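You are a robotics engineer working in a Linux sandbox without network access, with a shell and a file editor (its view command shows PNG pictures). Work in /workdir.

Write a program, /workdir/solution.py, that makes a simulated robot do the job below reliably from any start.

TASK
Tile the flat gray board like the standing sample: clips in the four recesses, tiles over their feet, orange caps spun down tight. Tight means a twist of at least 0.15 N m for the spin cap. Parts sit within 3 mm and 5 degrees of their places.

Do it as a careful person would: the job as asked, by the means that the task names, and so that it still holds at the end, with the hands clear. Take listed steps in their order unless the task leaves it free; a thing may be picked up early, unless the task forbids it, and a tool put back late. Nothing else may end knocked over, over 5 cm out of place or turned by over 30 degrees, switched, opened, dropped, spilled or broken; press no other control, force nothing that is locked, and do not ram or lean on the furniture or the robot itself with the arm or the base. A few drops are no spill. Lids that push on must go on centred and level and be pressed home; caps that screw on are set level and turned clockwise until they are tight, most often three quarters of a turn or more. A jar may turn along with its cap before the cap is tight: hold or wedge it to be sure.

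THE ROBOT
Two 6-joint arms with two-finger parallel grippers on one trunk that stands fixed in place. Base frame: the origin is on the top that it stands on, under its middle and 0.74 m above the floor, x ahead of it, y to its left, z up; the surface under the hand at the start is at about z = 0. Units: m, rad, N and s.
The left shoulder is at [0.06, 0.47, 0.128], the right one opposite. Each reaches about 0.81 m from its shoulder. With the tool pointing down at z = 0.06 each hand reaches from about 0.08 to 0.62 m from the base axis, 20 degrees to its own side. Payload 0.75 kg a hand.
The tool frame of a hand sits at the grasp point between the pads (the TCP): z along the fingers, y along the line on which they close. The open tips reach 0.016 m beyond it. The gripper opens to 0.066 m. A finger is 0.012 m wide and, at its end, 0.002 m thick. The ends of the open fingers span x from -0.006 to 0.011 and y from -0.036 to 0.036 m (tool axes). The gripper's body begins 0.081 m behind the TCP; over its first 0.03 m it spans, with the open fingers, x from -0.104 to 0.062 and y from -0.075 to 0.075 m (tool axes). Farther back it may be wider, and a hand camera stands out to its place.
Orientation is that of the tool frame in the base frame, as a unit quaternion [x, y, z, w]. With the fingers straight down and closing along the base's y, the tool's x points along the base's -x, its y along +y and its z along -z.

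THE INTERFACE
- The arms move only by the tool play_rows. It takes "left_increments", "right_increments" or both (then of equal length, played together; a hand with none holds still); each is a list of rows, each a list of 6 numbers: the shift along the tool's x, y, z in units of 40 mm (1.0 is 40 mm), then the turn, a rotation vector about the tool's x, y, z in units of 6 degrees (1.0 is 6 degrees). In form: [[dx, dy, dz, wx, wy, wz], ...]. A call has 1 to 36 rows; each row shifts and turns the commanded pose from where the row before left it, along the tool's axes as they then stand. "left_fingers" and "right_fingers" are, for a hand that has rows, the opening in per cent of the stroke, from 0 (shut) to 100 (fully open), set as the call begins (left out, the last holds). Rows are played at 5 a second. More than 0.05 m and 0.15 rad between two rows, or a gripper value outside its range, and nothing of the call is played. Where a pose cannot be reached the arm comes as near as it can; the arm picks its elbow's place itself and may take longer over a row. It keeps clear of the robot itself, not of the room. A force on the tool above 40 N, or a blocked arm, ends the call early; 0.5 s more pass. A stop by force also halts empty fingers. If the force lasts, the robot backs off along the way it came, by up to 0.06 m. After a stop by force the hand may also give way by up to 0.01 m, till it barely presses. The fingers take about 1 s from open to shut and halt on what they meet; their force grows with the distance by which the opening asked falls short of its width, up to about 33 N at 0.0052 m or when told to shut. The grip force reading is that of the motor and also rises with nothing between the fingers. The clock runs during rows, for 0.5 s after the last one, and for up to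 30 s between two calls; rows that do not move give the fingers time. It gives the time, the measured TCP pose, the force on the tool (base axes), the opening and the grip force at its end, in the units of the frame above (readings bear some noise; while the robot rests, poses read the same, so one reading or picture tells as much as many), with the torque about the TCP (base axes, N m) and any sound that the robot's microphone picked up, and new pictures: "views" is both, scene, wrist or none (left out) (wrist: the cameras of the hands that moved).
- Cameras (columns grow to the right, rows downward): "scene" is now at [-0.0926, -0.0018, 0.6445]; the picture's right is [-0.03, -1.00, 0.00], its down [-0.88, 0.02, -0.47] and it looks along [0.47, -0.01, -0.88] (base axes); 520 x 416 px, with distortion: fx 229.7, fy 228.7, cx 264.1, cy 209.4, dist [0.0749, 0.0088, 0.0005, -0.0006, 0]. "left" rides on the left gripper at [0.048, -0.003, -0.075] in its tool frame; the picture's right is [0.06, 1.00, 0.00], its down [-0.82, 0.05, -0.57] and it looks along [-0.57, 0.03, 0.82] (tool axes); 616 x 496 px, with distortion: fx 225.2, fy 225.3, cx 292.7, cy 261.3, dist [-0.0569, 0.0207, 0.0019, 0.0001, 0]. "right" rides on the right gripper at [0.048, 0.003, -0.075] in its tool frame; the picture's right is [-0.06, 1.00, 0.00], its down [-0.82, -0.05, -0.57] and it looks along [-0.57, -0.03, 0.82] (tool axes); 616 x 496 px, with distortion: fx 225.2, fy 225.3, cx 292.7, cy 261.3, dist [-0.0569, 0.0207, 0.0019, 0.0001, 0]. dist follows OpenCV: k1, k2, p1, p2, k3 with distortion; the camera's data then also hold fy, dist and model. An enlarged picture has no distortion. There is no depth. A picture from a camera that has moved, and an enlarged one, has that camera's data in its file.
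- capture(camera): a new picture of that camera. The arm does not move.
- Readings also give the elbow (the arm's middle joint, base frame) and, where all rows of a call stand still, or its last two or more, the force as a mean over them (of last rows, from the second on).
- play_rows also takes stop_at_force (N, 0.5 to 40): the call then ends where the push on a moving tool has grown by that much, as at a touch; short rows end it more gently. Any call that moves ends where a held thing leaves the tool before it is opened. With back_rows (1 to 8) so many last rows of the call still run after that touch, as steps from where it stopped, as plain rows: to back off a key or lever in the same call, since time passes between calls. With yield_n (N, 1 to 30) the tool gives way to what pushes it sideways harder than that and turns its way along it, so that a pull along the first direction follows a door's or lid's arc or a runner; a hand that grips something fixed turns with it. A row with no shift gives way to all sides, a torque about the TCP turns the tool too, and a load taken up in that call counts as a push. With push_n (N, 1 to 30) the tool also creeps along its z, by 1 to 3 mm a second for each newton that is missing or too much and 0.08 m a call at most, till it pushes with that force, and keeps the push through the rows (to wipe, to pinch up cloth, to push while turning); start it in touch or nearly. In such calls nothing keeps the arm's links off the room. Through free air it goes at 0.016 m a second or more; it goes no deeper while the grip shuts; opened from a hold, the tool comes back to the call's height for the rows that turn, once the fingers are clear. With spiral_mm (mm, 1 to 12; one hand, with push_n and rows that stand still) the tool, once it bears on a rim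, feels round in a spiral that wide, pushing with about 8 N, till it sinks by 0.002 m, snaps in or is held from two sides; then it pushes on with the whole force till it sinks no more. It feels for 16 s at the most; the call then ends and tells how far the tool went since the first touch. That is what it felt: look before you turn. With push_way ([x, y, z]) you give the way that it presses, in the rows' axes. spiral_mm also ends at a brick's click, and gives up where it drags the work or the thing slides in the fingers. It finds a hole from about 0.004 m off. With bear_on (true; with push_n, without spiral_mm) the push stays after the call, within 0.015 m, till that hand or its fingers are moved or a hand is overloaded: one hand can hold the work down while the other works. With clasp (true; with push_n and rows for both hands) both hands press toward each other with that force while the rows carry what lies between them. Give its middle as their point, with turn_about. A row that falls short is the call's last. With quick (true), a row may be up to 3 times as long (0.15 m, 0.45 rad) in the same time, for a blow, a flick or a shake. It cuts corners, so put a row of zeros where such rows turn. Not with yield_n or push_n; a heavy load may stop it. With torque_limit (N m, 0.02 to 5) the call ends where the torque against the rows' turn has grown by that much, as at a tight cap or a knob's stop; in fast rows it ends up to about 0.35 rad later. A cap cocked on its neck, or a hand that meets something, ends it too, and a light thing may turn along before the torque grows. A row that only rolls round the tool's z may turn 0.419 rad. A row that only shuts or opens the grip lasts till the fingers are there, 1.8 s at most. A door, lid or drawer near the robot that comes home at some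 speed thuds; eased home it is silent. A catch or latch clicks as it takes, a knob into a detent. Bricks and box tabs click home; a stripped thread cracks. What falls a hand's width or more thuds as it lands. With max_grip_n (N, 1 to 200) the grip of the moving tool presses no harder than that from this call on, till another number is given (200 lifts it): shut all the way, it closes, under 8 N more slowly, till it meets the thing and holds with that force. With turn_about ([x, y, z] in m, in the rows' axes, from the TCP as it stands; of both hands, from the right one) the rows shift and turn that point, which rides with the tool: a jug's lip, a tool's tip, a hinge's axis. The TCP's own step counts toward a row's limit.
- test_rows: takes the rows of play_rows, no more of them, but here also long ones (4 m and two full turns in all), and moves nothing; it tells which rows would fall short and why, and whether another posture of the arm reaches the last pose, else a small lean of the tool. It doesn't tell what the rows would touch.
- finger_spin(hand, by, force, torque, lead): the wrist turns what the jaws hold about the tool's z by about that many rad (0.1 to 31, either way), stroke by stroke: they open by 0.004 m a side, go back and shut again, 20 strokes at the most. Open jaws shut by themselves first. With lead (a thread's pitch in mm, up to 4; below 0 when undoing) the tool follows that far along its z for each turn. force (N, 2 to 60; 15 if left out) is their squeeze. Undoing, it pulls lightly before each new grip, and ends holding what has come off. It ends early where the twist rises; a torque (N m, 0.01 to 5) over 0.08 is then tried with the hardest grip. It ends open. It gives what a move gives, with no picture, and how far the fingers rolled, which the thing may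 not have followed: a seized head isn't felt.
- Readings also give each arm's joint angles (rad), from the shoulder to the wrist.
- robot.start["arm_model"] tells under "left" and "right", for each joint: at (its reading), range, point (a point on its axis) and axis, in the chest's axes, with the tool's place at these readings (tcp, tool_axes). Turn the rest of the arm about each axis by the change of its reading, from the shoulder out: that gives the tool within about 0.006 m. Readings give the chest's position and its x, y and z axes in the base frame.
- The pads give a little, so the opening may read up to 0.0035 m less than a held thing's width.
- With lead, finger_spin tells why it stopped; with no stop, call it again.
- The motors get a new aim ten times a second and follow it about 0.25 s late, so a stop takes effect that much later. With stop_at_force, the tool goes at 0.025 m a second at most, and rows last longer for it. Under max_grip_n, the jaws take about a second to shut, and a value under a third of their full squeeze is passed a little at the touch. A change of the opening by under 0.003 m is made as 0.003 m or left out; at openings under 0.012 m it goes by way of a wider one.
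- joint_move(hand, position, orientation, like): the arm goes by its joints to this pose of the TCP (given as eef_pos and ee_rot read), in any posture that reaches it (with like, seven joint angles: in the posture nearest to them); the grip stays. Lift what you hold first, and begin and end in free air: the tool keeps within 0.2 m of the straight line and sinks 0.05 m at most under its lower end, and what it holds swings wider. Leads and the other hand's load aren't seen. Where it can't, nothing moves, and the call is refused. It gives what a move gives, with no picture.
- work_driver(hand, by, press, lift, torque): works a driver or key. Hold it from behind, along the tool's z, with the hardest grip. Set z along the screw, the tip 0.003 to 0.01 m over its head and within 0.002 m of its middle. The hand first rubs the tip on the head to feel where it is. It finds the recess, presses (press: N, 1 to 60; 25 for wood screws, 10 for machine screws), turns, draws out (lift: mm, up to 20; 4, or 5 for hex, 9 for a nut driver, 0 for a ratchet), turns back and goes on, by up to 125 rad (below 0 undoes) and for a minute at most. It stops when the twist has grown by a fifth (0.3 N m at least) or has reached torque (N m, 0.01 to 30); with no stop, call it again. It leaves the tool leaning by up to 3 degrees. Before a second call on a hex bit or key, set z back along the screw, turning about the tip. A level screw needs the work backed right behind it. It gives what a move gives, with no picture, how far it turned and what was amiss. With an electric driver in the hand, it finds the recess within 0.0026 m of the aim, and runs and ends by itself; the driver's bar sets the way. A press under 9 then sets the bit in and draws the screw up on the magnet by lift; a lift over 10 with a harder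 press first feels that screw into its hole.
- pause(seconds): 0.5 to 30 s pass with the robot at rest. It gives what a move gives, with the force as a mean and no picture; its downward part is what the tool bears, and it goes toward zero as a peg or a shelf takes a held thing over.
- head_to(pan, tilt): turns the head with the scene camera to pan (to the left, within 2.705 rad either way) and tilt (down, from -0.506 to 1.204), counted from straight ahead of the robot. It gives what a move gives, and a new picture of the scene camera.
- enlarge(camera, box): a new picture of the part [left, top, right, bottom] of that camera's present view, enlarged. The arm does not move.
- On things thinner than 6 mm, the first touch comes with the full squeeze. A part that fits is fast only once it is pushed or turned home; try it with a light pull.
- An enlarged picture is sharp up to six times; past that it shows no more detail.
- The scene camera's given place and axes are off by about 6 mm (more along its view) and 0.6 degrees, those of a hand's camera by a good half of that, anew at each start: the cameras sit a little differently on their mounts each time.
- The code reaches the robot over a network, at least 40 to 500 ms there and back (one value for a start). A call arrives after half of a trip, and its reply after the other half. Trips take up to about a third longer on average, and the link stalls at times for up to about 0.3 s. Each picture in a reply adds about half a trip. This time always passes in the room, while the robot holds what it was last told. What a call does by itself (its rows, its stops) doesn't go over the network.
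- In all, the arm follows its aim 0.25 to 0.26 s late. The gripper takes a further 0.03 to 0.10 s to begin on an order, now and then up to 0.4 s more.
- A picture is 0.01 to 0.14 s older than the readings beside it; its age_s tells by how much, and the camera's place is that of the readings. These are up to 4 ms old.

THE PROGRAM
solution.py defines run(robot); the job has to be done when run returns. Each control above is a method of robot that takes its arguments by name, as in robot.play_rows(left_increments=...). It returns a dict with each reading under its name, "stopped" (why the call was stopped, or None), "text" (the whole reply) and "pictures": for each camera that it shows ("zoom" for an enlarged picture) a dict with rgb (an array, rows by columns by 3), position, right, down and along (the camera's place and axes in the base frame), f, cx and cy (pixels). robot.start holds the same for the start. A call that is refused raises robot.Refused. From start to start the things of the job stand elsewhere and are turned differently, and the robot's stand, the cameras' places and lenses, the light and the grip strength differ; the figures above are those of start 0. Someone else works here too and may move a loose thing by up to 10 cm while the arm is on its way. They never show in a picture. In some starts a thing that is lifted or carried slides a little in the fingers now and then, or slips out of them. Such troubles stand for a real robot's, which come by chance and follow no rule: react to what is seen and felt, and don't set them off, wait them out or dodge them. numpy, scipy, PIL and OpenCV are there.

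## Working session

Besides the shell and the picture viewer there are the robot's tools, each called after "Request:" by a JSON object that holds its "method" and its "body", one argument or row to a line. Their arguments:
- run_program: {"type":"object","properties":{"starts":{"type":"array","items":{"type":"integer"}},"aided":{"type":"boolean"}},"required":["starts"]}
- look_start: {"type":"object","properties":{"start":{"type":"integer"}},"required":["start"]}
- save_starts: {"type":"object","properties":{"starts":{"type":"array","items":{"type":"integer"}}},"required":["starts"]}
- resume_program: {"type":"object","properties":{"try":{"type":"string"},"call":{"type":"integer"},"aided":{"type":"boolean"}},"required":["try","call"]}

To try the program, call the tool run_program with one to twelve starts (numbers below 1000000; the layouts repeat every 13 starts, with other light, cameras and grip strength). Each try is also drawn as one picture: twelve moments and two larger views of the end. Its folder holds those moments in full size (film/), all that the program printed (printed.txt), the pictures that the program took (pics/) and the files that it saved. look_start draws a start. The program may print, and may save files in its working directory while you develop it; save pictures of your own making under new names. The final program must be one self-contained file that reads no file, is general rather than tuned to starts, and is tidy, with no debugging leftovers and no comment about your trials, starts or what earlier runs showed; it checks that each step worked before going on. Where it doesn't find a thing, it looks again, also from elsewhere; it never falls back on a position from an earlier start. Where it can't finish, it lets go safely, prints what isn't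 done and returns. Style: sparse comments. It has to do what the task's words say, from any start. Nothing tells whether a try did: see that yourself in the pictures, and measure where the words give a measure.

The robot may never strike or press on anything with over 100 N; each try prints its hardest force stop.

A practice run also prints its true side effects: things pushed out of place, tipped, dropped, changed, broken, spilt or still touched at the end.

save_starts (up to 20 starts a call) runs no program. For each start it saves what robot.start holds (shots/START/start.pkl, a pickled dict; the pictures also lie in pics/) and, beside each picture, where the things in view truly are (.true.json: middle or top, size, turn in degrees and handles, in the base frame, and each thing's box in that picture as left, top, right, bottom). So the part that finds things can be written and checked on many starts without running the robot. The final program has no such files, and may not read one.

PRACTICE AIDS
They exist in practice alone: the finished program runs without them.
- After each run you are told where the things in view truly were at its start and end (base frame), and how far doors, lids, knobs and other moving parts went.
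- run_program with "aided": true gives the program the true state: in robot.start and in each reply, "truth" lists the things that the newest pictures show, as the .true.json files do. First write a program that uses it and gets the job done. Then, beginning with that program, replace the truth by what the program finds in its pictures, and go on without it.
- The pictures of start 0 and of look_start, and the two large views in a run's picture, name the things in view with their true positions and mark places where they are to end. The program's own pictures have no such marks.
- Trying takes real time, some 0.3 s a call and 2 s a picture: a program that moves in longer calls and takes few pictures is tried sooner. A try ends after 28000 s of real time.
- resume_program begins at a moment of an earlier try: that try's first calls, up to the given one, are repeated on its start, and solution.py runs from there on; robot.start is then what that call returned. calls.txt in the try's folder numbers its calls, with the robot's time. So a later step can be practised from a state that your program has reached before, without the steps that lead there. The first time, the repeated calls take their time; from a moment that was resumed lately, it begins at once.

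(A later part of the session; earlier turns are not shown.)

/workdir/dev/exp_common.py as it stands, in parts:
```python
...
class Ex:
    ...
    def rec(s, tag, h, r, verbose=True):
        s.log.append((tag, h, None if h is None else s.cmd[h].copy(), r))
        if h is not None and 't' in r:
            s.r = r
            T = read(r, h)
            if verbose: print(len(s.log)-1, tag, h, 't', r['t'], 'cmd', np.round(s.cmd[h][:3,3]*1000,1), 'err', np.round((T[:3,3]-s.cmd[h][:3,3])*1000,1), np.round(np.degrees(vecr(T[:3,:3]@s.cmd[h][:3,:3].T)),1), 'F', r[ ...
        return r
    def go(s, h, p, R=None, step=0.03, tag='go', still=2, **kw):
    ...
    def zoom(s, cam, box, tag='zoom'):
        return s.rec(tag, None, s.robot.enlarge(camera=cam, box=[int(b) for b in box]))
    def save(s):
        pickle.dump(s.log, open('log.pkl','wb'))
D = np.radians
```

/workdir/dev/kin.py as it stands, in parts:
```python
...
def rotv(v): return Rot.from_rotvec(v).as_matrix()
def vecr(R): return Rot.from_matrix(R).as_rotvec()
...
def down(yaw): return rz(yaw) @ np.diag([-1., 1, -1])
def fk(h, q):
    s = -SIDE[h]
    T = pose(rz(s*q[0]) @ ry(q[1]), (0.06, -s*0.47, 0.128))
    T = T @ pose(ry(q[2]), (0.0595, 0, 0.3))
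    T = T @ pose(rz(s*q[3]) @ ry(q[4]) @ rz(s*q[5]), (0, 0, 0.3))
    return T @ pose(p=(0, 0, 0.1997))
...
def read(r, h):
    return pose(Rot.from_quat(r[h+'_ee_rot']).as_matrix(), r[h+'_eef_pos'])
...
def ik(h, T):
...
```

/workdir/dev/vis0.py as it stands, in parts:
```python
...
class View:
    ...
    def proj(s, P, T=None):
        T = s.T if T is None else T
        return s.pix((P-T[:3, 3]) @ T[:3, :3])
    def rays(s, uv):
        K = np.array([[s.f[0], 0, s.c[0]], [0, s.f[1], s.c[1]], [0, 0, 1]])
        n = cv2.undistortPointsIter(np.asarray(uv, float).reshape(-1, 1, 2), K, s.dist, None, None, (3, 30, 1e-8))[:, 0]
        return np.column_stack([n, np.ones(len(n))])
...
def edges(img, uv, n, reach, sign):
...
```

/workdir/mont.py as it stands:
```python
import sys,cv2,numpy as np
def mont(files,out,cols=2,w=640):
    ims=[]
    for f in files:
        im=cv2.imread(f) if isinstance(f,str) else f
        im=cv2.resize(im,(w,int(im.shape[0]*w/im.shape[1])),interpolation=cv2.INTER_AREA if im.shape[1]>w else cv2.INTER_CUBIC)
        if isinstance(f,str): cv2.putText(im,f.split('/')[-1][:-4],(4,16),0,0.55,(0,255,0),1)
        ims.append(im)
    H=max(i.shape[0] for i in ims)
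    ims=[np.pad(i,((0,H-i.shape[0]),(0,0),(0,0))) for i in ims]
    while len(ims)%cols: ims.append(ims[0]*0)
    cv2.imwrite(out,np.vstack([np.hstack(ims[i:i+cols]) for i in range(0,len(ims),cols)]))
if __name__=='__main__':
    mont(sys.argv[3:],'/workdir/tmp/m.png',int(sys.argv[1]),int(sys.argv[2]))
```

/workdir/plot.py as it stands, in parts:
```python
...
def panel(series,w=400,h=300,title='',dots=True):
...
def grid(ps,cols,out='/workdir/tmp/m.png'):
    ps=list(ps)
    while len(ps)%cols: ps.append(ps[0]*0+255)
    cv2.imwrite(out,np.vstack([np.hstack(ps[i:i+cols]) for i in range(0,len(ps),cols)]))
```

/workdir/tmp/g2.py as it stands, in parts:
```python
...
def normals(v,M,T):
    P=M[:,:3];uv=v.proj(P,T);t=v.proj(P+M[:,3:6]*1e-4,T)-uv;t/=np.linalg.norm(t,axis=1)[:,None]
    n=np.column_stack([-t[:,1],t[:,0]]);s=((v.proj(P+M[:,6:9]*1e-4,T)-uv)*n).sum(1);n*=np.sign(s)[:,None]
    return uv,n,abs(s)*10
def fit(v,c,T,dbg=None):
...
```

View /workdir/tmp/m.png

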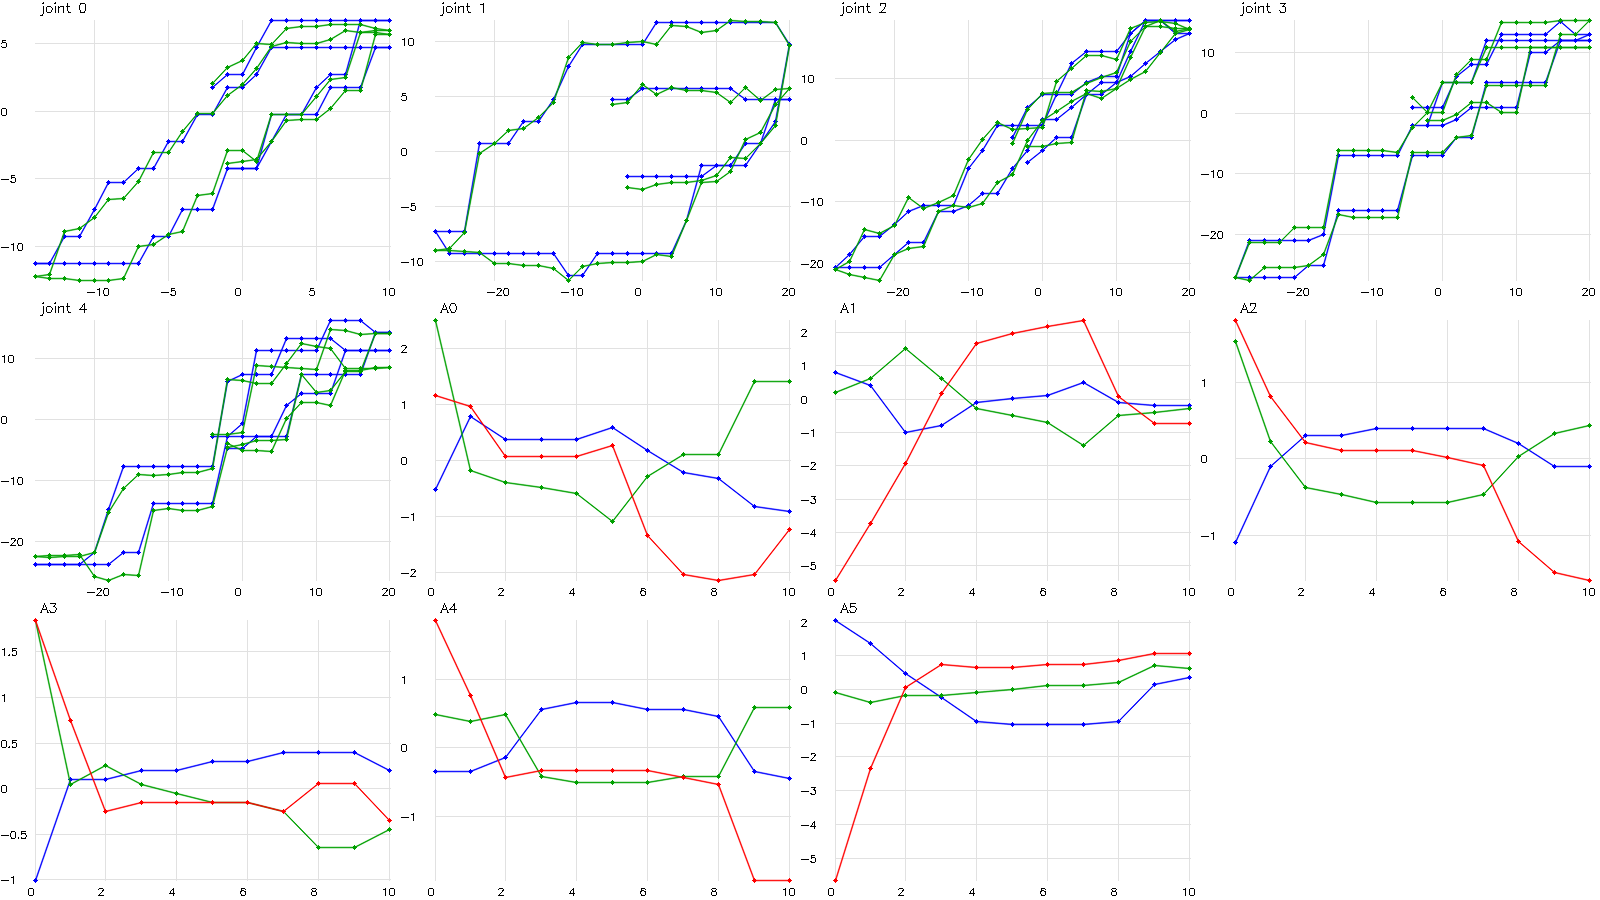

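```bash
cd /workdir; cat > dev/e4.py <<'EOF'
def run(robot):
    e = Ex(robot)
    e.go('left', [0.3,0.45,0.25], down(0))
    e.go('right', [0.3,-0.45,0.25], down(0))
    for pan,tilt in ((1.2,0.6),(-1.2,0.6),(-0.5,1.1),(0,1.1)):
        e.rec('head', None, robot.head_to(pan=pan, tilt=tilt))
    h='right'
    for (x,y,z,yaw) in [(0.32,-0.10,0.14,0),(0.32,-0.10,0.10,90),(0.25,-0.05,0.08,60),(0.32,-0.2,0.10,90),(0.32,-0.08,0.06,90),(0.32,-0.08,0.1,-60)]:
        e.go(h, [x,y,z], down(D(yaw)), views='wrist', tag='cal')
    e.go(h, [0.32,-0.08,0.06], down(D(90)), views='wrist', tag='cal'); e.zoom(h,[180,150,400,320])
    # the other hand seen from the side
    e.go(h, [0.28,-0.15,0.10], down(D(90)), views='wrist', tag='cal')
    e.go('left', [0.28,0.06,0.10], down(D(-90)), views='wrist', tag='cal')
    e.rec('fing', None, robot.capture(camera='right')); e.zoom(h,[200,330,400,490],'fing')
    e.go('left', [0.28,0.06,0.10], down(D(0)), views='wrist', tag='cal')
    e.rec('fing', None, robot.capture(camera='right')); e.zoom(h,[200,330,400,490],'fing')
    e.go('left', [0.3,0.45,0.25], down(0))
    # clip at (0.317,-0.199) yaw 124, cap at (0.183,-0.034)
    for c,tag,yaws in (((0.317,-0.199),'clip',(34,124,-11)),((0.183,-0.034),'cap',(90,0))):
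        for yaw in yaws:
            for back in (0.0,0.09):
                u = np.array([np.cos(D(yaw)),np.sin(D(yaw))])
                p = np.array(c)-u*back
                e.go(h,[*p,0.085],down(D(yaw)),views='wrist',tag=tag)
                v = View(e.r['pictures'][h]); uv = v.proj(np.array([*c,0.02]))
                e.zoom(h,[uv[0]-75,uv[1]-60,uv[0]+75,uv[1]+60],tag+'z')
    e.go(h,[0.35,-0.2,0.15],down(D(60)),views='wrist',tag='sample')
    e.go(h,[0.55,-0.3,0.15],down(D(90)),views='wrist',tag='sample')
    e.go('right', [0.3,-0.45,0.25], down(0))
    e.zoom('scene',[215,60,315,160],'sample')
    e.save()
EOF
cat dev/kin.py dev/vis0.py dev/exp_common.py dev/e4.py | sed 's/if verbose:/if False:/' > solution.py
```

```text
(no output)
```

Request:
{"method": "run_program", "body": {
  "starts": [1],
  "aided": true
}}

```text
start 1: the program ran to its end; ended at 96 s after 46 calls; force stops 0; side effects: none; picture: runs/006_start1/film.png
truly, at the start (base frame, m): red half tile middle [0.376, -0.382, 0.005], turned -105.0 degrees; yellow half tile middle [0.202, -0.225, 0.005], turned 10.0 degrees; white long tile middle [0.114, 0.221, 0.005], turned -115.0 degrees; white long tile middle [0.521, 0.301, 0.005], turned -118.0 degrees; leveling clip middle [0.373, -0.153, 0.022], turned -91.0 degrees; leveling clip middle [0.463, -0.083, 0.022], turned 103.0 degrees; leveling clip middle [0.317, -0.199, 0.022], turned 124.0 degrees; leveling clip middle [0.41, -0.199, 0.022], turned 118.0 degrees; spin cap middle [0.563, -0.229, 0.013], turned -165.0 degrees; spin cap middle [0.183, -0.034, 0.013], turned -14.0 degrees; spin cap middle [0.42, -0.262, 0.013], turned 47.0 degrees; spin cap middle [0.456, -0.481, 0.013], turned 101.0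 degrees; green half tile middle [0.255, -0.315, 0.005], turned 0.0 degrees; grey long tile middle [0.325, 0.31, 0.005], turned -90.0 degrees
truly, at the end (base frame, m): red half tile middle [0.376, -0.382, 0.005], turned -105.0 degrees; yellow half tile middle [0.202, -0.225, 0.005], turned 10.0 degrees; white long tile middle [0.114, 0.221, 0.005], turned -115.0 degrees; white long tile middle [0.521, 0.301, 0.005], turned -118.0 degrees; leveling clip middle [0.373, -0.153, 0.022], turned -91.0 degrees; leveling clip middle [0.463, -0.083, 0.022], turned 103.0 degrees; leveling clip middle [0.317, -0.199, 0.022], turned 124.0 degrees; leveling clip middle [0.41, -0.199, 0.022], turned 118.0 degrees; spin cap middle [0.563, -0.229, 0.013], turned -165.0 degrees; spin cap middle [0.183, -0.034, 0.013], turned -14.0 degrees; spin cap middle [0.42, -0.262, 0.013], turned 47.0 degrees; spin cap middle [0.456, -0.481, 0.013], turned 101.0 degrees; green half tile middle [0.255, -0.315, 0.005], turned 0.0 degrees; grey long tile middle [0.325, 0.31, 0.005], turned -90.0 degrees
```

```bash
cd /workdir; python3 - <<'EOF'
import pickle,cv2,sys
from mont import mont
L=pickle.load(open('runs/006_start1/log.pkl','rb'))
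print([(i,l[0]) for i,l in enumerate(L)])
g=lambda i,gam=1:(255*(list(L[i][3]['pictures'].values())[0]['rgb'][...,::-1]/255.)**gam).astype('uint8')
mont([g(3,.7),g(4,.7),g(17,.6),g(18,.6),g(20,.6),g(21,.6),g(24),g(26),g(30),g(36),g(38),g(44)],'/workdir/tmp/m.png',4,480)
EOF
```

```text
[(0, 'start'), (1, 'go'), (2, 'go'), (3, 'head'), (4, 'head'), (5, 'head'), (6, 'head'), (7, 'cal'), (8, 'cal'), (9, 'cal'), (10, 'cal'), (11, 'cal'), (12, 'cal'), (13, 'cal'), (14, 'zoom'), (15, 'cal'), (16, 'cal'), (17, 'fing'), (18, 'fing'), (19, 'cal'), (20, 'fing'), (21, 'fing'), (22, 'go'), (23, 'clip'), (24, 'clipz'), (25, 'clip'), (26, 'clipz'), (27, 'clip'), (28, 'clipz'), (29, 'clip'), (30, 'clipz'), (31, 'clip'), (32, 'clipz'), (33, 'clip'), (34, 'clipz'), (35, 'cap'), (36, 'capz'), (37, 'cap'), (38, 'capz'), (39, 'cap'), (40, 'capz'), (41, 'cap'), (42, 'capz'), (43, 'sample'), (44, 'sample'), (45, 'go'), (46, 'sample')]
```

View /workdir/tmp/m.png

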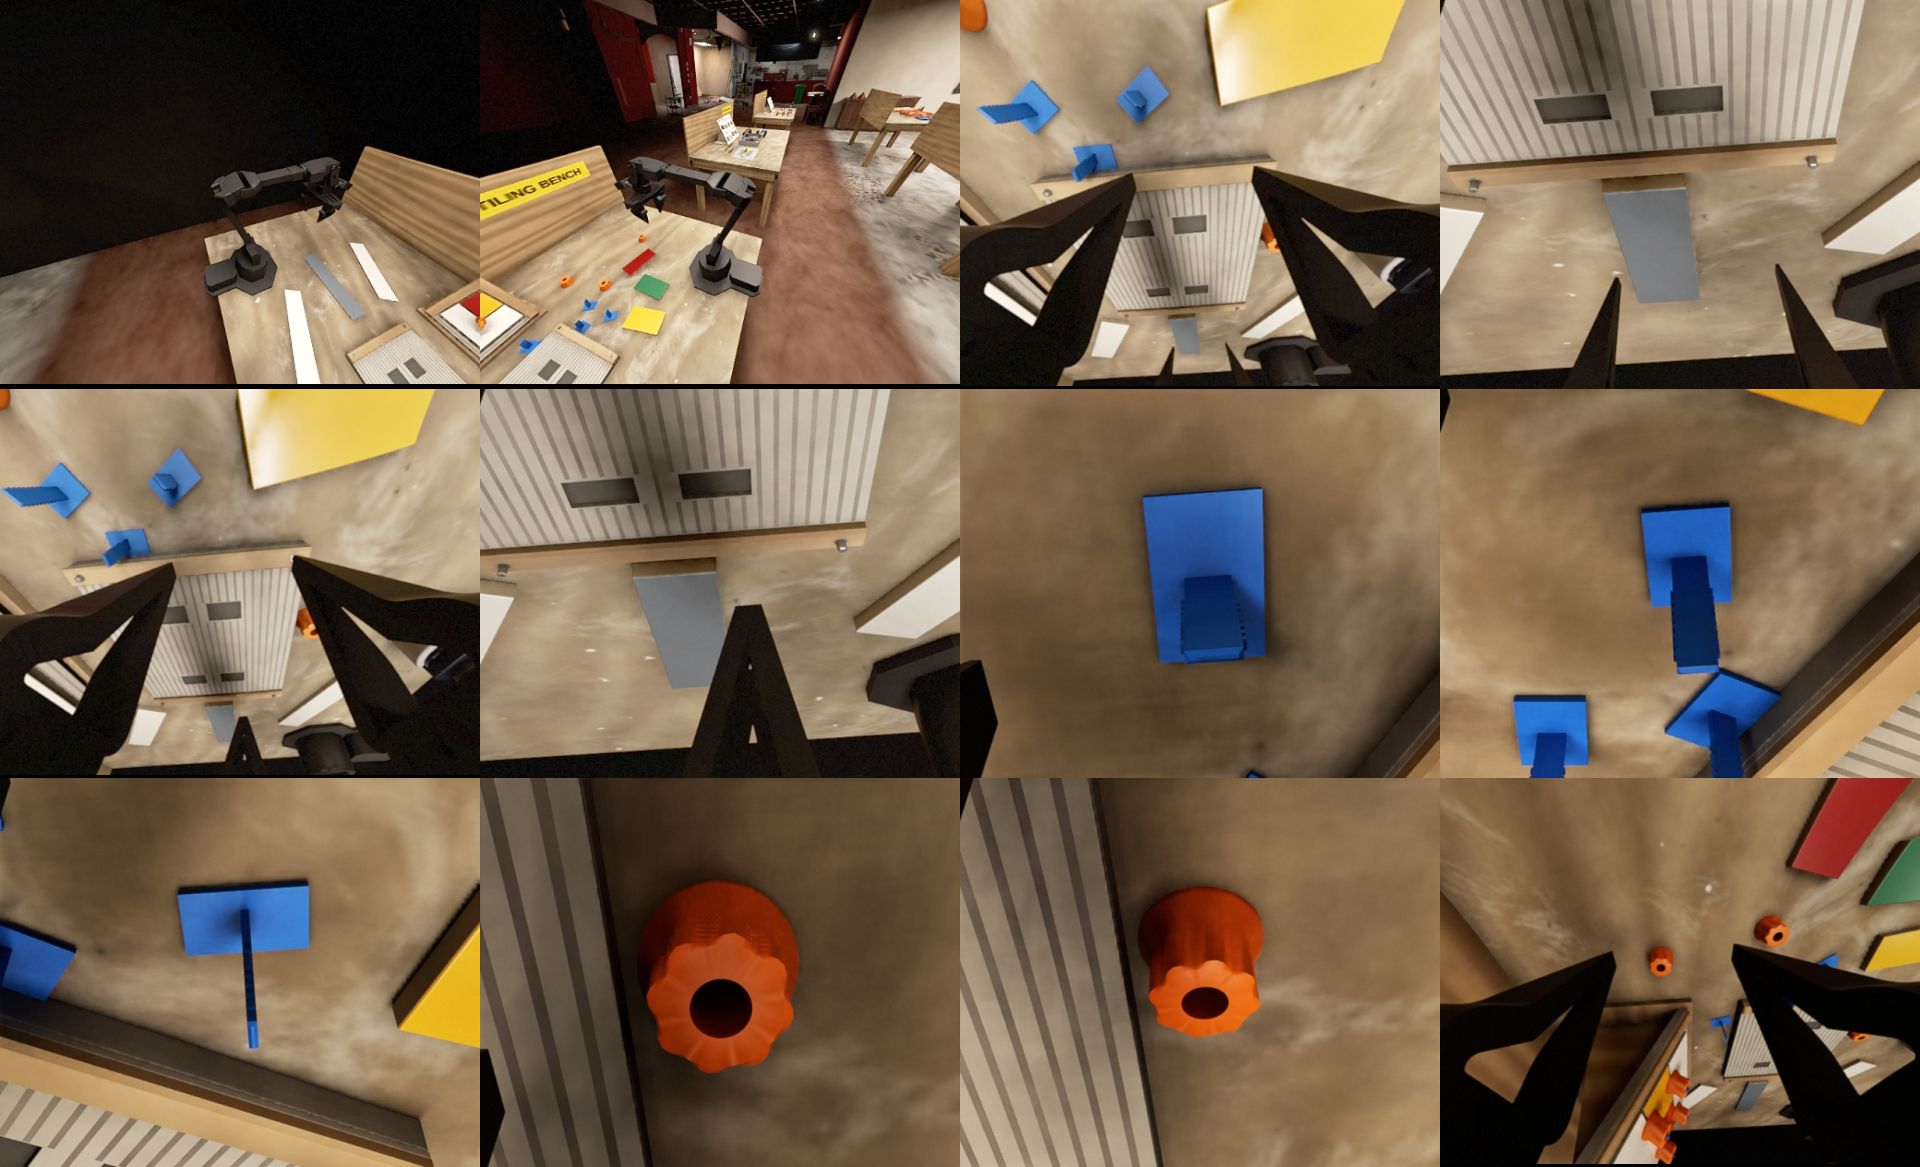

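```bash
cd /workdir; cat > dev/p1.py <<'EOF'
"""Tiles the board like the sample: clips, then tiles, then caps.

Places are kept in the board's frame: origin on the bench under the board's middle,
x away from the robot, y to its left. Units are m and rad.
"""
import itertools

import cv2
import numpy as np
from scipy.ndimage import map_coordinates
from scipy.optimize import least_squares
from scipy.spatial.transform import Rotation

MM, DEG = 0.001, np.pi / 180
SIDE = {'left': 1, 'right': -1}


# ---------------------------------------------------------------- geometry

def rot(v):
    return cv2.Rodrigues(np.array(v, float))[0]


def rz(a):
    return rot([0, 0, a])


def ry(a):
    return rot([0, a, 0])


def rotvec(R):
    return Rotation.from_matrix(R).as_rotvec()


def pose(R=np.eye(3), p=(0, 0, 0)):
    T = np.eye(4)
    T[:3, :3], T[:3, 3] = R, p
    return T


def shift(x=0, y=0, z=0):
    return pose(p=(x, y, z))


def flat(x, y, z, yaw=0):
    return pose(rz(yaw), (x, y, z))


def nudge(v):
    return pose(rot(v[3:6]), v[:3])


def unnudge(T):
    return np.r_[T[:3, 3], rotvec(T[:3, :3])]


def inv(T):
    return pose(T[:3, :3].T, -T[:3, :3].T @ T[:3, 3])


def apply(T, P):
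    return np.asarray(P) @ T[:3, :3].T + T[:3, 3]


def yaw_of(T):
    return np.arctan2(-T[0, 1], T[1, 1])


def wrap(a, period=2 * np.pi):
    return (a + period / 2) % period - period / 2


def apart(A, B):
    return np.linalg.norm(A[:2, 3] - B[:2, 3])


def box(x0, x1, y0, y1, z0, z1):
    return np.array(list(itertools.product((x0, x1), (y0, y1), (z0, z1))), float)


def ring(radius, z, n=24):
    a = np.arange(n) * 2 * np.pi / n
    return np.column_stack([radius * np.cos(a), radius * np.sin(a), np.full(n, z)])


DOWN = pose(np.diag([-1.0, 1, -1]))
EOF
cat > tmp/g6.py <<'EOF'
exec(open('tmp/g2.py').read().split("if __name__")[0])
L=pickle.load(open('runs/006_start1/log.pkl','rb'))
cal={}
for f in ('tmp/poses_1.pkl',):
  O=pickle.load(open(f,'rb'))
  for h in SIDE:
    Dd=[o for o in O if o[1]==h and o[7]<0.5 and o[8]<0.5]
    X=np.mean([o[5] for o in Dd],0)
    def model(x,Tr,h=h,X=X):
        q=ik(h,Tr);return pose(rotv(x[6:9]),x[9:12])@fk(h,q+x[:6])@pose(rotv(x[12:15]),x[15:18])@X
    sd=np.r_[[.03]*6,[.01]*3,[.005]*3,[.006]*3,[.003]*3]
    def res(x):
        out=[]
        for o in Dd:
            A=model(x,o[3])@inv(X);B=o[6]@inv(X)
            out.append(np.r_[(A[:3,3]-B[:3,3])*1000,np.degrees(vecr(A[:3,:3]@B[:3,:3].T))])
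        return np.array(out)
    s=least_squares(lambda x:np.r_[(res(x*sd)/[.2,.2,.2,.05,.05,.05]).ravel(),x],np.zeros(18));x=s.x*sd
    print(h,res(x).std(0));cal[h]=(x,X,model)
out={}
last=None
for i,(tag,h,cmd,r) in enumerate(L):
    if 'left_eef_pos' in r: last=r
    for k,p in r.get('pictures',{}).items():
        v=View(p)
        hh=min(SIDE,key=lambda a:np.linalg.norm(v.T[:3,3]-last[a+'_eef_pos']))
        if np.linalg.norm(v.T[:3,3]-last[hh+'_eef_pos'])>0.12: continue
        x,X,model=cal[hh];T=model(x,read(last,hh))
        if tag in('cal','zoom','fing'):
            try:
                T2,a,b,nr,sd=fit(v,[.32,0],T);print(i,tag,k,(T2-T)[:3,3]*1000,np.degrees(vecr(T[:3,:3].T@T2[:3,:3])),a,b)
            except Exception: pass
        out[i]=(p,T,hh,{a:cal[a][2](cal[a][0],read(last,a))@inv(cal[a][1]) for a in SIDE})
pickle.dump(out,open('tmp/views6.pkl','wb'))
EOF
python3 tmp/g6.py
```

```text
left [0.13 0.12 0.15 0.05 0.06 0.06]
right [0.13 0.13 0.15 0.05 0.06 0.06]
7 cal right [-0.08 -0.03  0.  ] [-0.04 -0.01  0.05] 0.18523146173310934 0.14538996802104753
8 cal right [-0.01 -0.06 -0.13] [-0.02 -0.06 -0.05] 0.20992297633382928 0.2346558782961378
9 cal right [ 0.13 -0.2  -0.04] [0.03 0.08 0.07] 0.1833314496394409 0.2043457537661838
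10 cal right [ 0.12  0.13 -0.05] [ 0.05  0.04 -0.01] 0.19977726268332394 0.3456208286803051
11 cal right [0.1  0.09 0.05] [ 0.03  0.03 -0.04] 0.22505342082750973 0.1788832355896088
12 cal right [ 0.18 -0.14  0.26] [ 0.12 -0.06 -0.08] 0.12658542793071553 0.11626191301960627
13 cal right [-0.17  0.07 -0.1 ] [ 0.09 -0.01 -0.02] 0.21311225553152358 0.17681239828706
14 zoom zoom [-0.13  0.15 -0.07] [ 0.19 -0.07 -0.02] 0.2339963793060379 0.3062946554087882
15 cal right [-0.02  0.21 -0.06] [0.02 0.   0.09] 0.21773859408413615 0.28600462465421544
16 cal left [-0.13  0.05  0.21] [0.   0.07 0.04] 0.17964884456925964 0.1340760648962938
17 fing right [-0.2   0.01 -0.2 ] [-0.   -0.04  0.04] 0.24204453680160595 0.30683486669011323
18 fing zoom [-0.1   0.02 -0.3 ] [ 0.04 -0.08  0.04] 0.3412034922353756 0.15972951287568193
19 cal left [ 0.03 -0.06 -0.02] [-0.03 -0.05  0.03] 0.19148711739567537 0.18503209395346032
20 fing right [-0.31 -0.11 -0.27] [-0.08 -0.   -0.03] 0.22421904570830617 0.2895476526519314
21 fing zoom [-0.11  0.06 -0.49] [-0.08 -0.02  0.01] 0.3095368150215014 0.1591737407511298
```

```bash
cd /workdir; cat > tmp/g7.py <<'EOF'
exec(open('dev/kin.py').read()); exec(open('dev/vis0.py').read())
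import pickle
W=pickle.load(open('tmp/views6.pkl','rb'))
def rect(i,O,ux,uy,xr,yr,gam=0.7,size=460,tick=5):
    p,T=W[i][:2];v=View(p);res=(xr[1]-xr[0])/size
    X,Y=np.meshgrid(np.arange(size)*res+xr[0],yr[1]-np.arange(size)*res)
    P=np.array(O)+(X[...,None]*ux+Y[...,None]*uy)/1000
    uv=v.proj(P,T).astype(np.float32);im=cv2.remap(v.rgb,uv[...,0],uv[...,1],cv2.INTER_CUBIC)
    im=(255*(im/255.)**gam).astype(np.uint8)[...,::-1].copy();o=im.copy()
    for t in range(-200,200,tick):
        x=int((t-xr[0])/res);y=int((yr[1]-t)/res)
        cv2.line(o,(x,0),(x,size),(0,255,0));cv2.line(o,(0,y),(size,y),(0,255,0))
        if t%(2*tick)==0: cv2.putText(im,str(t),(x-8,12),0,.4,(255,255,255));cv2.putText(im,str(t),(0,y+4),0,.4,(255,255,255))
    return cv2.addWeighted(im,.8,o,.2,0)
ims=[]
T=W[18][3]['left'];ims.append(rect(18,T[:3,3]-T[:3,0]*0.003,T[:3,1],-T[:3,2],(10,60),(-20,30)))
T=W[21][3]['left'];ims.append(rect(21,T[:3,3]-T[:3,1]*0.035,T[:3,0],-T[:3,2],(-25,25),(-20,30)))
c=np.array([.317,-.199,0]);a=np.radians(124);ex=np.array([np.cos(a),np.sin(a),0]);ey=np.array([-np.sin(a),np.cos(a),0]);ez=np.array([0,0,1.])
ims.append(rect(26,c+ey*.001,ex,ez,(-25,25),(-2,48)))
ims.append(rect(30,c-ex*.0045,ey,ez,(-25,25),(-2,48)))
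ims.append(rect(28,c+ez*.003,ex,ey,(-25,25),(-25,25)))
c=np.array([.183,-.034,0])
ims.append(rect(36,c+ez*.026,np.array([1,0,0.]),np.array([0,1,0.]),(-25,25),(-25,25)))
ims.append(rect(38,c,np.array([1,0,0.]),ez,(-25,25),(-12,38)))
ims.append(rect(43,[0,0.14,0],np.array([1,0,0.]),ez,(400,700),(-10,290),tick=20))
T=W[44][1]
ims[-1]=rect(44,[0,-0.14,0],np.array([1,0,0.]),ez,(400,700),(-10,290),tick=200)
def rect2(i,O,ux,uy):
    return rect(i,O,ux,uy,(-100,200),(-10,290),tick=20)
ims[-1]=rect2(44,[.5,-0.14,0],np.array([1,0,0.]),ez)
cv2.imwrite('tmp/m.png',np.vstack([np.hstack(ims[:4]),np.hstack(ims[4:])]))
EOF
python3 tmp/g7.py
```

```text
(no output)
```

View /workdir/tmp/m.png

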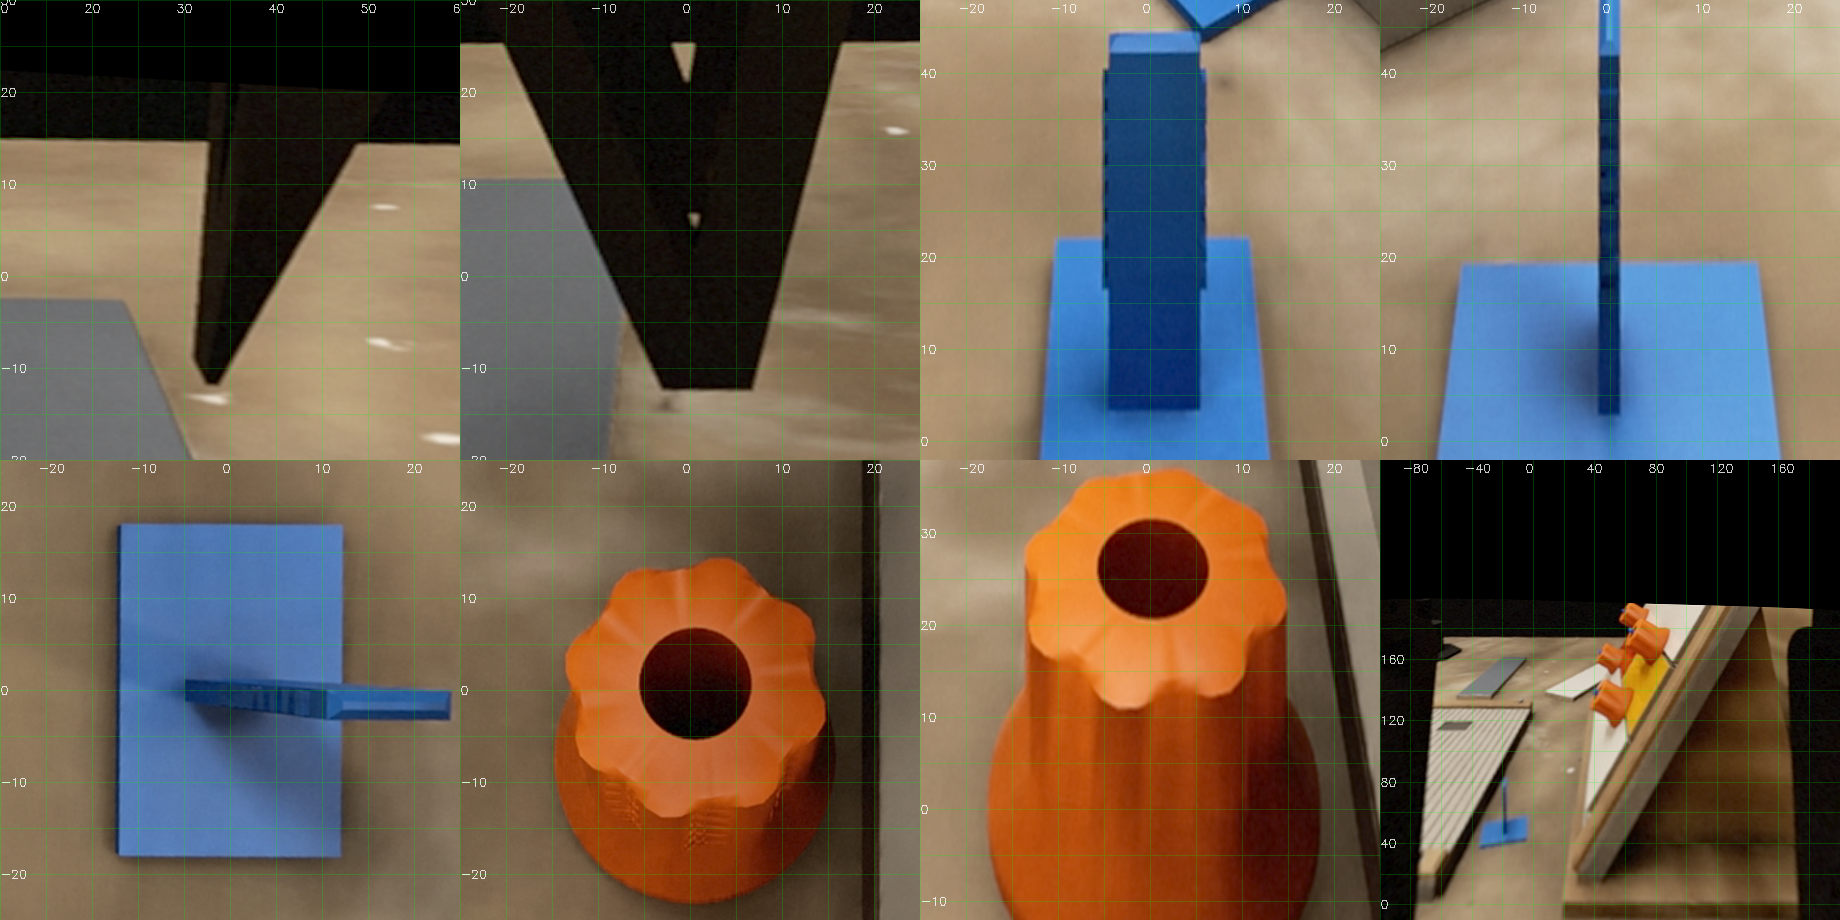

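```bash
cd /workdir; cat > tmp/g8.py <<'EOF'
exec(open('dev/kin.py').read()); exec(open('dev/vis0.py').read())
import pickle,sys;sys.path.insert(0,'.')
from plot import *
from scipy.optimize import least_squares
np.set_printoptions(precision=2,suppress=True,linewidth=170)
L=pickle.load(open('runs/004_start1/log.pkl','rb'))
ps=[]
for h,ids in (('left',(59,61)),('right',(115,117))):
    C=[]
    for i in ids:
        r=L[i-1][3];v=View(L[i][3]['pictures']['zoom']);X=inv(read(r,h))@v.T;w=r[h+'_gripper_width']
        X[:3,3]=[.048,-SIDE[h]*.003,-.075]
        g=cv2.GaussianBlur(v.rgb.mean(2),(0,0),1);m=cv2.morphologyEx((g<13).astype(np.uint8),cv2.MORPH_OPEN,np.ones((3,3)))
        cs=sorted(cv2.findContours(m,cv2.RETR_EXTERNAL,cv2.CHAIN_APPROX_NONE)[0],key=cv2.contourArea)[-2:]
        for c in cs:
            s=1 if c[:,0,0].mean()>v.w/2 else -1
            k=cv2.approxPolyDP(c,2.0,True)[:,0];print(h,i,s,k.tolist())
            C.append((s,w,v.rays(c[:,0].astype(float))@X[:3,:3].T,X[:3,3],c[:,0]))
    dy={'left':0.0004,'right':-0.0025}[h]
    S=[]
    for s,w,d,o,c in C:
        o=o+[0,dy,0];P=o+d*((s*w/2-o[1])/d[:,1])[:,None];ok=(abs(P[:,0])<.03)&(P[:,2]>-.03)&(P[:,2]<.03)&(c[:,1]<490)&(c[:,0]>2)&(c[:,0]<612)
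        S.append((P[ok,0]*1000,P[ok,2]*1000))
    ps.append(panel(S,700,600,h,dots=False))
grid(ps,2)
EOF
python3 tmp/g8.py
```

```text
left 59 1 [[531, 230], [515, 280], [517, 295], [585, 499], [615, 499], [615, 259], [541, 231]]
left 59 -1 [[56, 148], [53, 148], [64, 209], [59, 213], [0, 227], [0, 499], [11, 499], [108, 262], [108, 254], [114, 252], [225, 258], [224, 249], [110, 250], [106, 242], [100, 204], [91, 203], [69, 209], [67, 207]]
left 61 -1 [[53, 149], [73, 254], [0, 280], [0, 499], [146, 499], [205, 291], [211, 260], [225, 259], [225, 252], [212, 252], [208, 210], [199, 210], [91, 248], [79, 249], [73, 242], [57, 149]]
left 61 1 [[390, 167], [398, 174], [401, 184], [408, 189], [406, 192], [409, 191], [410, 195], [414, 192], [415, 196], [424, 198], [421, 208], [426, 213], [426, 219], [431, 221], [423, 223], [418, 250], [406, 255], [384, 258], [338, 257], [331, 255], [325, 245], [324, 264], [416, 270], [418, 295], [462, 499], [615, 499], [615, 306], [479, 244], [495, 173]]
right 115 1 [[563, 122], [552, 191], [547, 194], [541, 225], [540, 251], [615, 423], [615, 223], [568, 200], [569, 196], [555, 192], [565, 129]]
right 115 -1 [[118, 219], [108, 220], [0, 260], [0, 499], [61, 499], [133, 279], [133, 269]]
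right 117 1 [[567, 125], [563, 126], [550, 219], [546, 227], [449, 198], [438, 199], [436, 256], [509, 499], [615, 499], [615, 251], [555, 233], [550, 229]]
right 117 -1 [[285, 148], [116, 161], [138, 246], [0, 308], [0, 396], [15, 398], [0, 399], [0, 499], [185, 499], [232, 269], [231, 251], [255, 246], [244, 246], [230, 241], [224, 211], [214, 211], [198, 217], [195, 212], [198, 207], [187, 198], [176, 205], [173, 200], [164, 204], [163, 201], [167, 198], [165, 196], [155, 203], [153, 197], [144, 191], [149, 189], [148, 183], [153, 180], [157, 181], [158, 185], [162, 183], [167, 186], [168, 193], [171, 194], [169, 198], [172, 198], [173, 194], [178, 195], [183, 189], [186, 191], [185, 179], [181, 179], [179, 174], [184, 169], [202, 168], [214, 162], [266, 153], [281, 157], [288, 185]]
```

View /workdir/tmp/m.png

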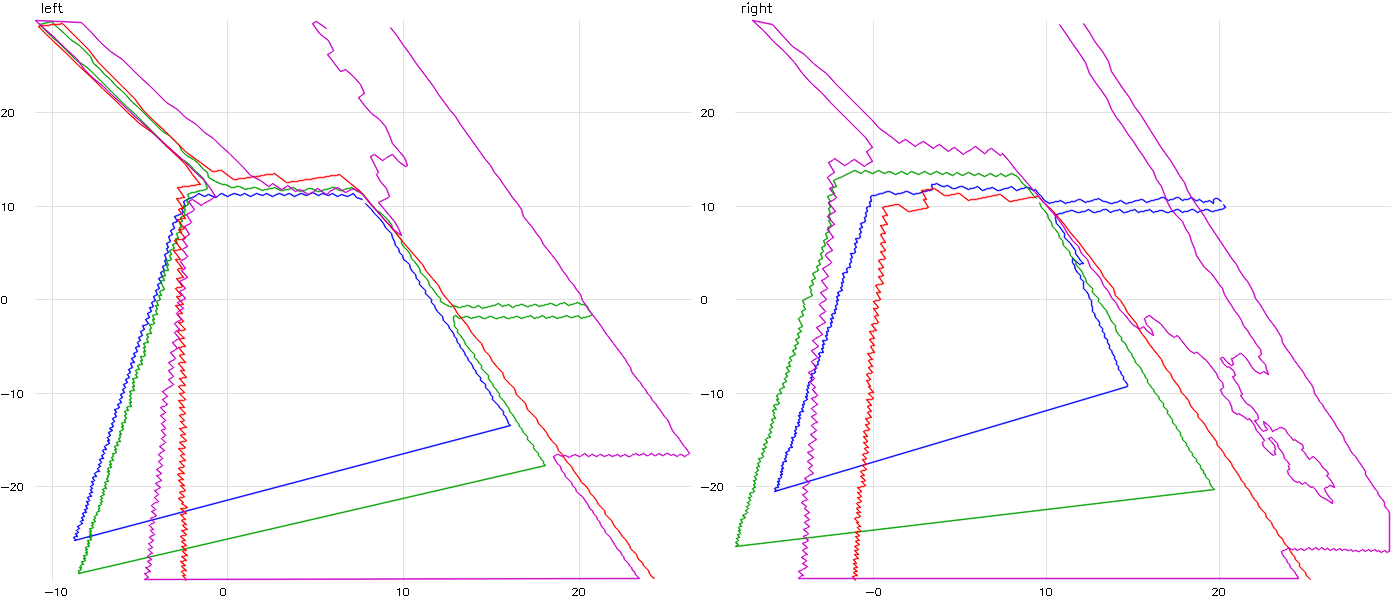

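```bash
cd /workdir; cat > tmp/g9.py <<'EOF'
exec(open('tmp/g2.py').read().split("if __name__")[0])
L=pickle.load(open('runs/004_start1/log.pkl','rb'))
def lines(g,w):
    xb,xf,zt,d0,th,a,b,c,e=g;out=[]
    for s in (-1,1):
        y=lambda d:s*(w*500+d0+d)
        for P,Q,N,n in (((xb+1,y(0),zt),(xf-1,y(0),zt),(0,-s,0),6),((xb-a*1.5,y(b*1.5),zt-1.5),(xb-a*25,y(b*25),zt-25),(0,-s,0),14),((xf+c*1.5,y(th+e*1.5),zt-1.5),(xf+c*16,y(th+e*16),zt-16),(1,0,0),12),((xf,y(.7),zt),(xf,y(th-.7),zt),(1,0,0),2)):
            P=np.array(P)/1000;Q=np.array(Q)/1000;t=(Q-P)/np.linalg.norm(Q-P)
            out.append(np.hstack([P+np.linspace(0,1,n)[:,None]*(Q-P),np.tile(t,(n,1)),np.tile(N,(n,1))]))
    return np.vstack(out)
def prep(pic,r,h):
    v=View(pic);X=inv(read(r,h))@v.T;X[:3,3]=[.048,-SIDE[h]*.003,-.075];return v,X,r[h+'_gripper_width'],h
def run(V,g,offs,free,reaches,dbg=False):
    keys=list(offs)
    for reach in reaches:
        obs=[]
        for v,X,w,h in V:
            T=pose(p=offs[h])@X;M=lines(g,w);uv,n,_=normals(v,M,T);d,gr=edges(v.img.mean(2),uv,n,reach*v.f[0]/225,1)
            ok=(gr>4)&(uv>5).all(1)&(uv<[v.w-5,v.h-5]).all(1);obs.append((v,X,w,h,(uv+n*d[:,None])[ok],n[ok],ok))
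        def f(x):
            gg=g+x[:9]*free
            return np.concatenate([((v.proj(lines(gg,w)[ok,:3],pose(p=offs[h]+x[9+3*keys.index(h):][:3]/1000)@X)-m)*n).sum(1)*225/v.f[0] for v,X,w,h,m,n,ok in obs]+[x*1e-3])
        s=least_squares(f,np.zeros(9+3*len(keys)),loss='cauchy',f_scale=max(.15,reach/6));g=g+s.x[:9]*free
        for i,h in enumerate(keys): offs[h]=offs[h]+s.x[9+3*i:][:3]/1000
    return g,offs,np.median(abs(s.fun))
V=[prep(L[i][3]['pictures']['zoom'],L[i-1][3],h) for h,ids in (('left',(59,61)),('right',(115,117))) for i in ids]
g=np.array([-2.5,7.5,12,0,2,.28,.06,.3,.55])
g,offs,r=run(V,g,{'left':np.array([0,.0004,0]),'right':np.array([0,-.0025,0])},np.array([1,0,0,1,1,1,1,1,1]),(3,2,1.5,1,1,1))
np.set_printoptions(precision=3);print(g,{h:o*1000 for h,o in offs.items()},r);np.set_printoptions(precision=2)
for h,i in (('left',58),('left',60),('right',114),('right',116),('left',12),('right',68)):
    _,o,r=run([prep(L[i][3]['pictures'][h],L[i][3],h)],g,{h:np.zeros(3)},np.zeros(9),(10,5,3,2,2));print(h,i,o[h]*1000,r)
A=[]
for s in range(13):
    d=pickle.load(open(f'shots/{s}/start.pkl','rb'));row=[]
    for h in SIDE:
        _,o,r=run([prep(d['pictures'][h],d,h)],g,{h:np.zeros(3)},np.zeros(9),(14,10,5,3,2,2));A.append(o[h]*1000);row+=[o[h]*1000,round(r,2)]
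    print(s,*row)
print(np.mean(A,0),np.median(A,0),np.std(A,0))
EOF
python3 tmp/g9.py
```

```text
[-2.373  7.5   12.    -0.276  2.157  0.365  0.103  0.112  0.651] {'left': array([-0.021,  0.294,  0.698]), 'right': array([-1.488, -2.912, -0.483])} 0.10142213550898592
left 58 [-0.25  0.5   0.68] 0.13385507755306064
left 60 [-0.09  0.4   0.83] 0.08880686640661536
right 114 [-1.69 -2.77 -0.15] 0.12629118177450416
right 116 [-1.72 -2.86  0.17] 0.11449281352744095
left 12 [-0.23  0.61  0.67] 0.11261715265677572
right 68 [-1.78 -2.89 -0.25] 0.11645028097632237
0 [-6.55  0.99 -1.05] 0.14 [-1.2   3.43  1.19] 0.13
1 [-0.33  0.57  0.63] 0.1 [-1.73 -2.6  -0.29] 0.11
2 [-6.67  0.08 -1.61] 0.12 [ 0.47 -1.77  5.11] 0.12
3 [-2.26  0.46 -0.66] 0.1 [-2.2   1.33 -7.62] 0.09
4 [-2.42 -1.88  1.51] 0.1 [-2.27 -2.64 -3.04] 0.1
5 [-1.19 -2.75  5.85] 0.15 [ 0.39 -3.19 -1.52] 0.09
6 [-1.71  2.07 -0.46] 0.06 [-2.58 -0.29  1.2 ] 0.11
7 [-1.46  1.28 -2.28] 0.18 [ 3.22  2.2  -3.74] 0.11
8 [-2.23 -2.85 -3.12] 0.18 [-3.63  4.58 -1.31] 0.06
9 [-2.09  0.03 -2.17] 0.14 [-5.46 -4.63  2.12] 0.08
10 [-6.98  0.53 -1.15] 0.09 [-2.76  0.96 -3.18] 0.19
11 [ 3.3  -1.04 -6.51] 0.13 [-6.38 -0.22  3.6 ] 0.09
12 [ 0.68 -0.87 -0.55] 0.14 [ 1.86 -2.32 -2.98] 0.1
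[-2.01 -0.33 -0.85] [-2.15 -0.1  -1.1 ] [2.75 2.15 3.02]
```

Request:
{"method": "save_starts", "body": {
  "starts": [13,14,15,16,17,18,19,20,21,22,23,24,25,26,27,28,29,30,31,32]
}}

```text
shots/13: start.pkl, pics/000_scene.true.json, pics/000_right.true.json, pics/000_left.true.json
shots/14: start.pkl, pics/000_scene.true.json, pics/000_right.true.json, pics/000_left.true.json
shots/15: start.pkl, pics/000_scene.true.json, pics/000_right.true.json, pics/000_left.true.json
shots/16: start.pkl, pics/000_scene.true.json, pics/000_right.true.json, pics/000_left.true.json
shots/17: start.pkl, pics/000_scene.true.json, pics/000_right.true.json, pics/000_left.true.json
shots/18: start.pkl, pics/000_scene.true.json, pics/000_right.true.json, pics/000_left.true.json
shots/19: start.pkl, pics/000_scene.true.json, pics/000_right.true.json, pics/000_left.true.json
shots/20: start.pkl, pics/000_scene.true.json, pics/000_right.true.json, pics/000_left.true.json
shots/21: start.pkl, pics/000_scene.true.json, pics/000_right.true.json, pics/000_left.true.json
shots/22: start.pkl, pics/000_scene.true.json, pics/000_right.true.json, pics/000_left.true.json
shots/23: start.pkl, pics/000_scene.true.json, pics/000_right.true.json, pics/000_left.true.json
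shots/24: start.pkl, pics/000_scene.true.json, pics/000_right.true.json, pics/000_left.true.json
shots/25: start.pkl, pics/000_scene.true.json, pics/000_right.true.json, pics/000_left.true.json
shots/26: start.pkl, pics/000_scene.true.json, pics/000_right.true.json, pics/000_left.true.json
shots/27: start.pkl, pics/000_scene.true.json, pics/000_right.true.json, pics/000_left.true.json
shots/28: start.pkl, pics/000_scene.true.json, pics/000_right.true.json, pics/000_left.true.json
shots/29: start.pkl, pics/000_scene.true.json, pics/000_right.true.json, pics/000_left.true.json
shots/30: start.pkl, pics/000_scene.true.json, pics/000_right.true.json, pics/000_left.true.json
shots/31: start.pkl, pics/000_scene.true.json, pics/000_right.true.json, pics/000_left.true.json
shots/32: start.pkl, pics/000_scene.true.json, pics/000_right.true.json, pics/000_left.true.json
```

```bash
cd /workdir; cat > tmp/c1.py <<'EOF'
exec(open('dev/kin.py').read()); exec(open('dev/vis0.py').read())
import pickle,json,sys;sys.path.insert(0,'.')
from plot import *
S={}
thumbs=[]
for s in range(33):
    d=pickle.load(open(f'shots/{s}/start.pkl','rb'))
    if s>=13: thumbs.append(cv2.resize(np.hstack([cv2.resize(d['pictures'][c]['rgb'],(520,416)) for c in ('scene','right')]),(460,184),interpolation=cv2.INTER_AREA)[...,::-1])
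    for c in ('scene','left','right'):
        v=View(d['pictures'][c]);hsv=cv2.cvtColor(v.img/255,cv2.COLOR_RGB2HSV)
        th=json.load(open(f'shots/{s}/pics/000_{c}.true.json'))['things']
        for t in th:
            b=t['box'];u,w=(b[0]+b[2])//2,(b[1]+b[3])//2
            if min(b[2]-b[0],b[3]-b[1])<9 or b[0]<2 or b[1]<2 or b[2]>v.w-3 or b[3]>v.h-3: continue
            k=max(1,min(b[2]-b[0],b[3]-b[1])//5)
            px=hsv[w-k:w+k+1,u-k:u+k+1].reshape(-1,3).copy();px[:,0]=(px[:,0]+60)%360-60
            m=np.median(px,0)
            if m[2]>0.15: S.setdefault(t['name'],[]).append(m)
        if c=='scene':
            y0=[t for t in th if 'grey' in t['name']][0]['centre']
            for nm,P in (('board',[0,0,.016]),('rail',[0,.131,.021]),('table',[-.2,-.0,0]),('table',[.1,.4,0]),('table',[-.1,-.4,0])):
                u,w=v.proj(np.array([y0[0]-.005,y0[1]-.31,0])+P).astype(int)
                if nm=='rail': px=hsv[w,u-4:u+5];m=px[px[:,1].argmax()]
                else: m=np.median(hsv[w-3:w+4,u-3:u+4].reshape(-1,3),0)
                S.setdefault(nm,[]).append(m)
np.set_printoptions(precision=2,suppress=True,linewidth=170)
for k,a in S.items():
    a=np.array(a);print('%-18s'%k,len(a),*[np.percentile(a[:,i],[1,5,50,95,99]) for i in range(3)])
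grid(thumbs,4)
EOF
python3 tmp/c1.py
```

```text
Traceback (most recent call last):
  File "/workdir/tmp/c1.py", line 13, in <module>
    b=t['box'];u,w=(b[0]+b[2])//2,(b[1]+b[3])//2
      ~^^^^^^^
KeyError: 'box'
```

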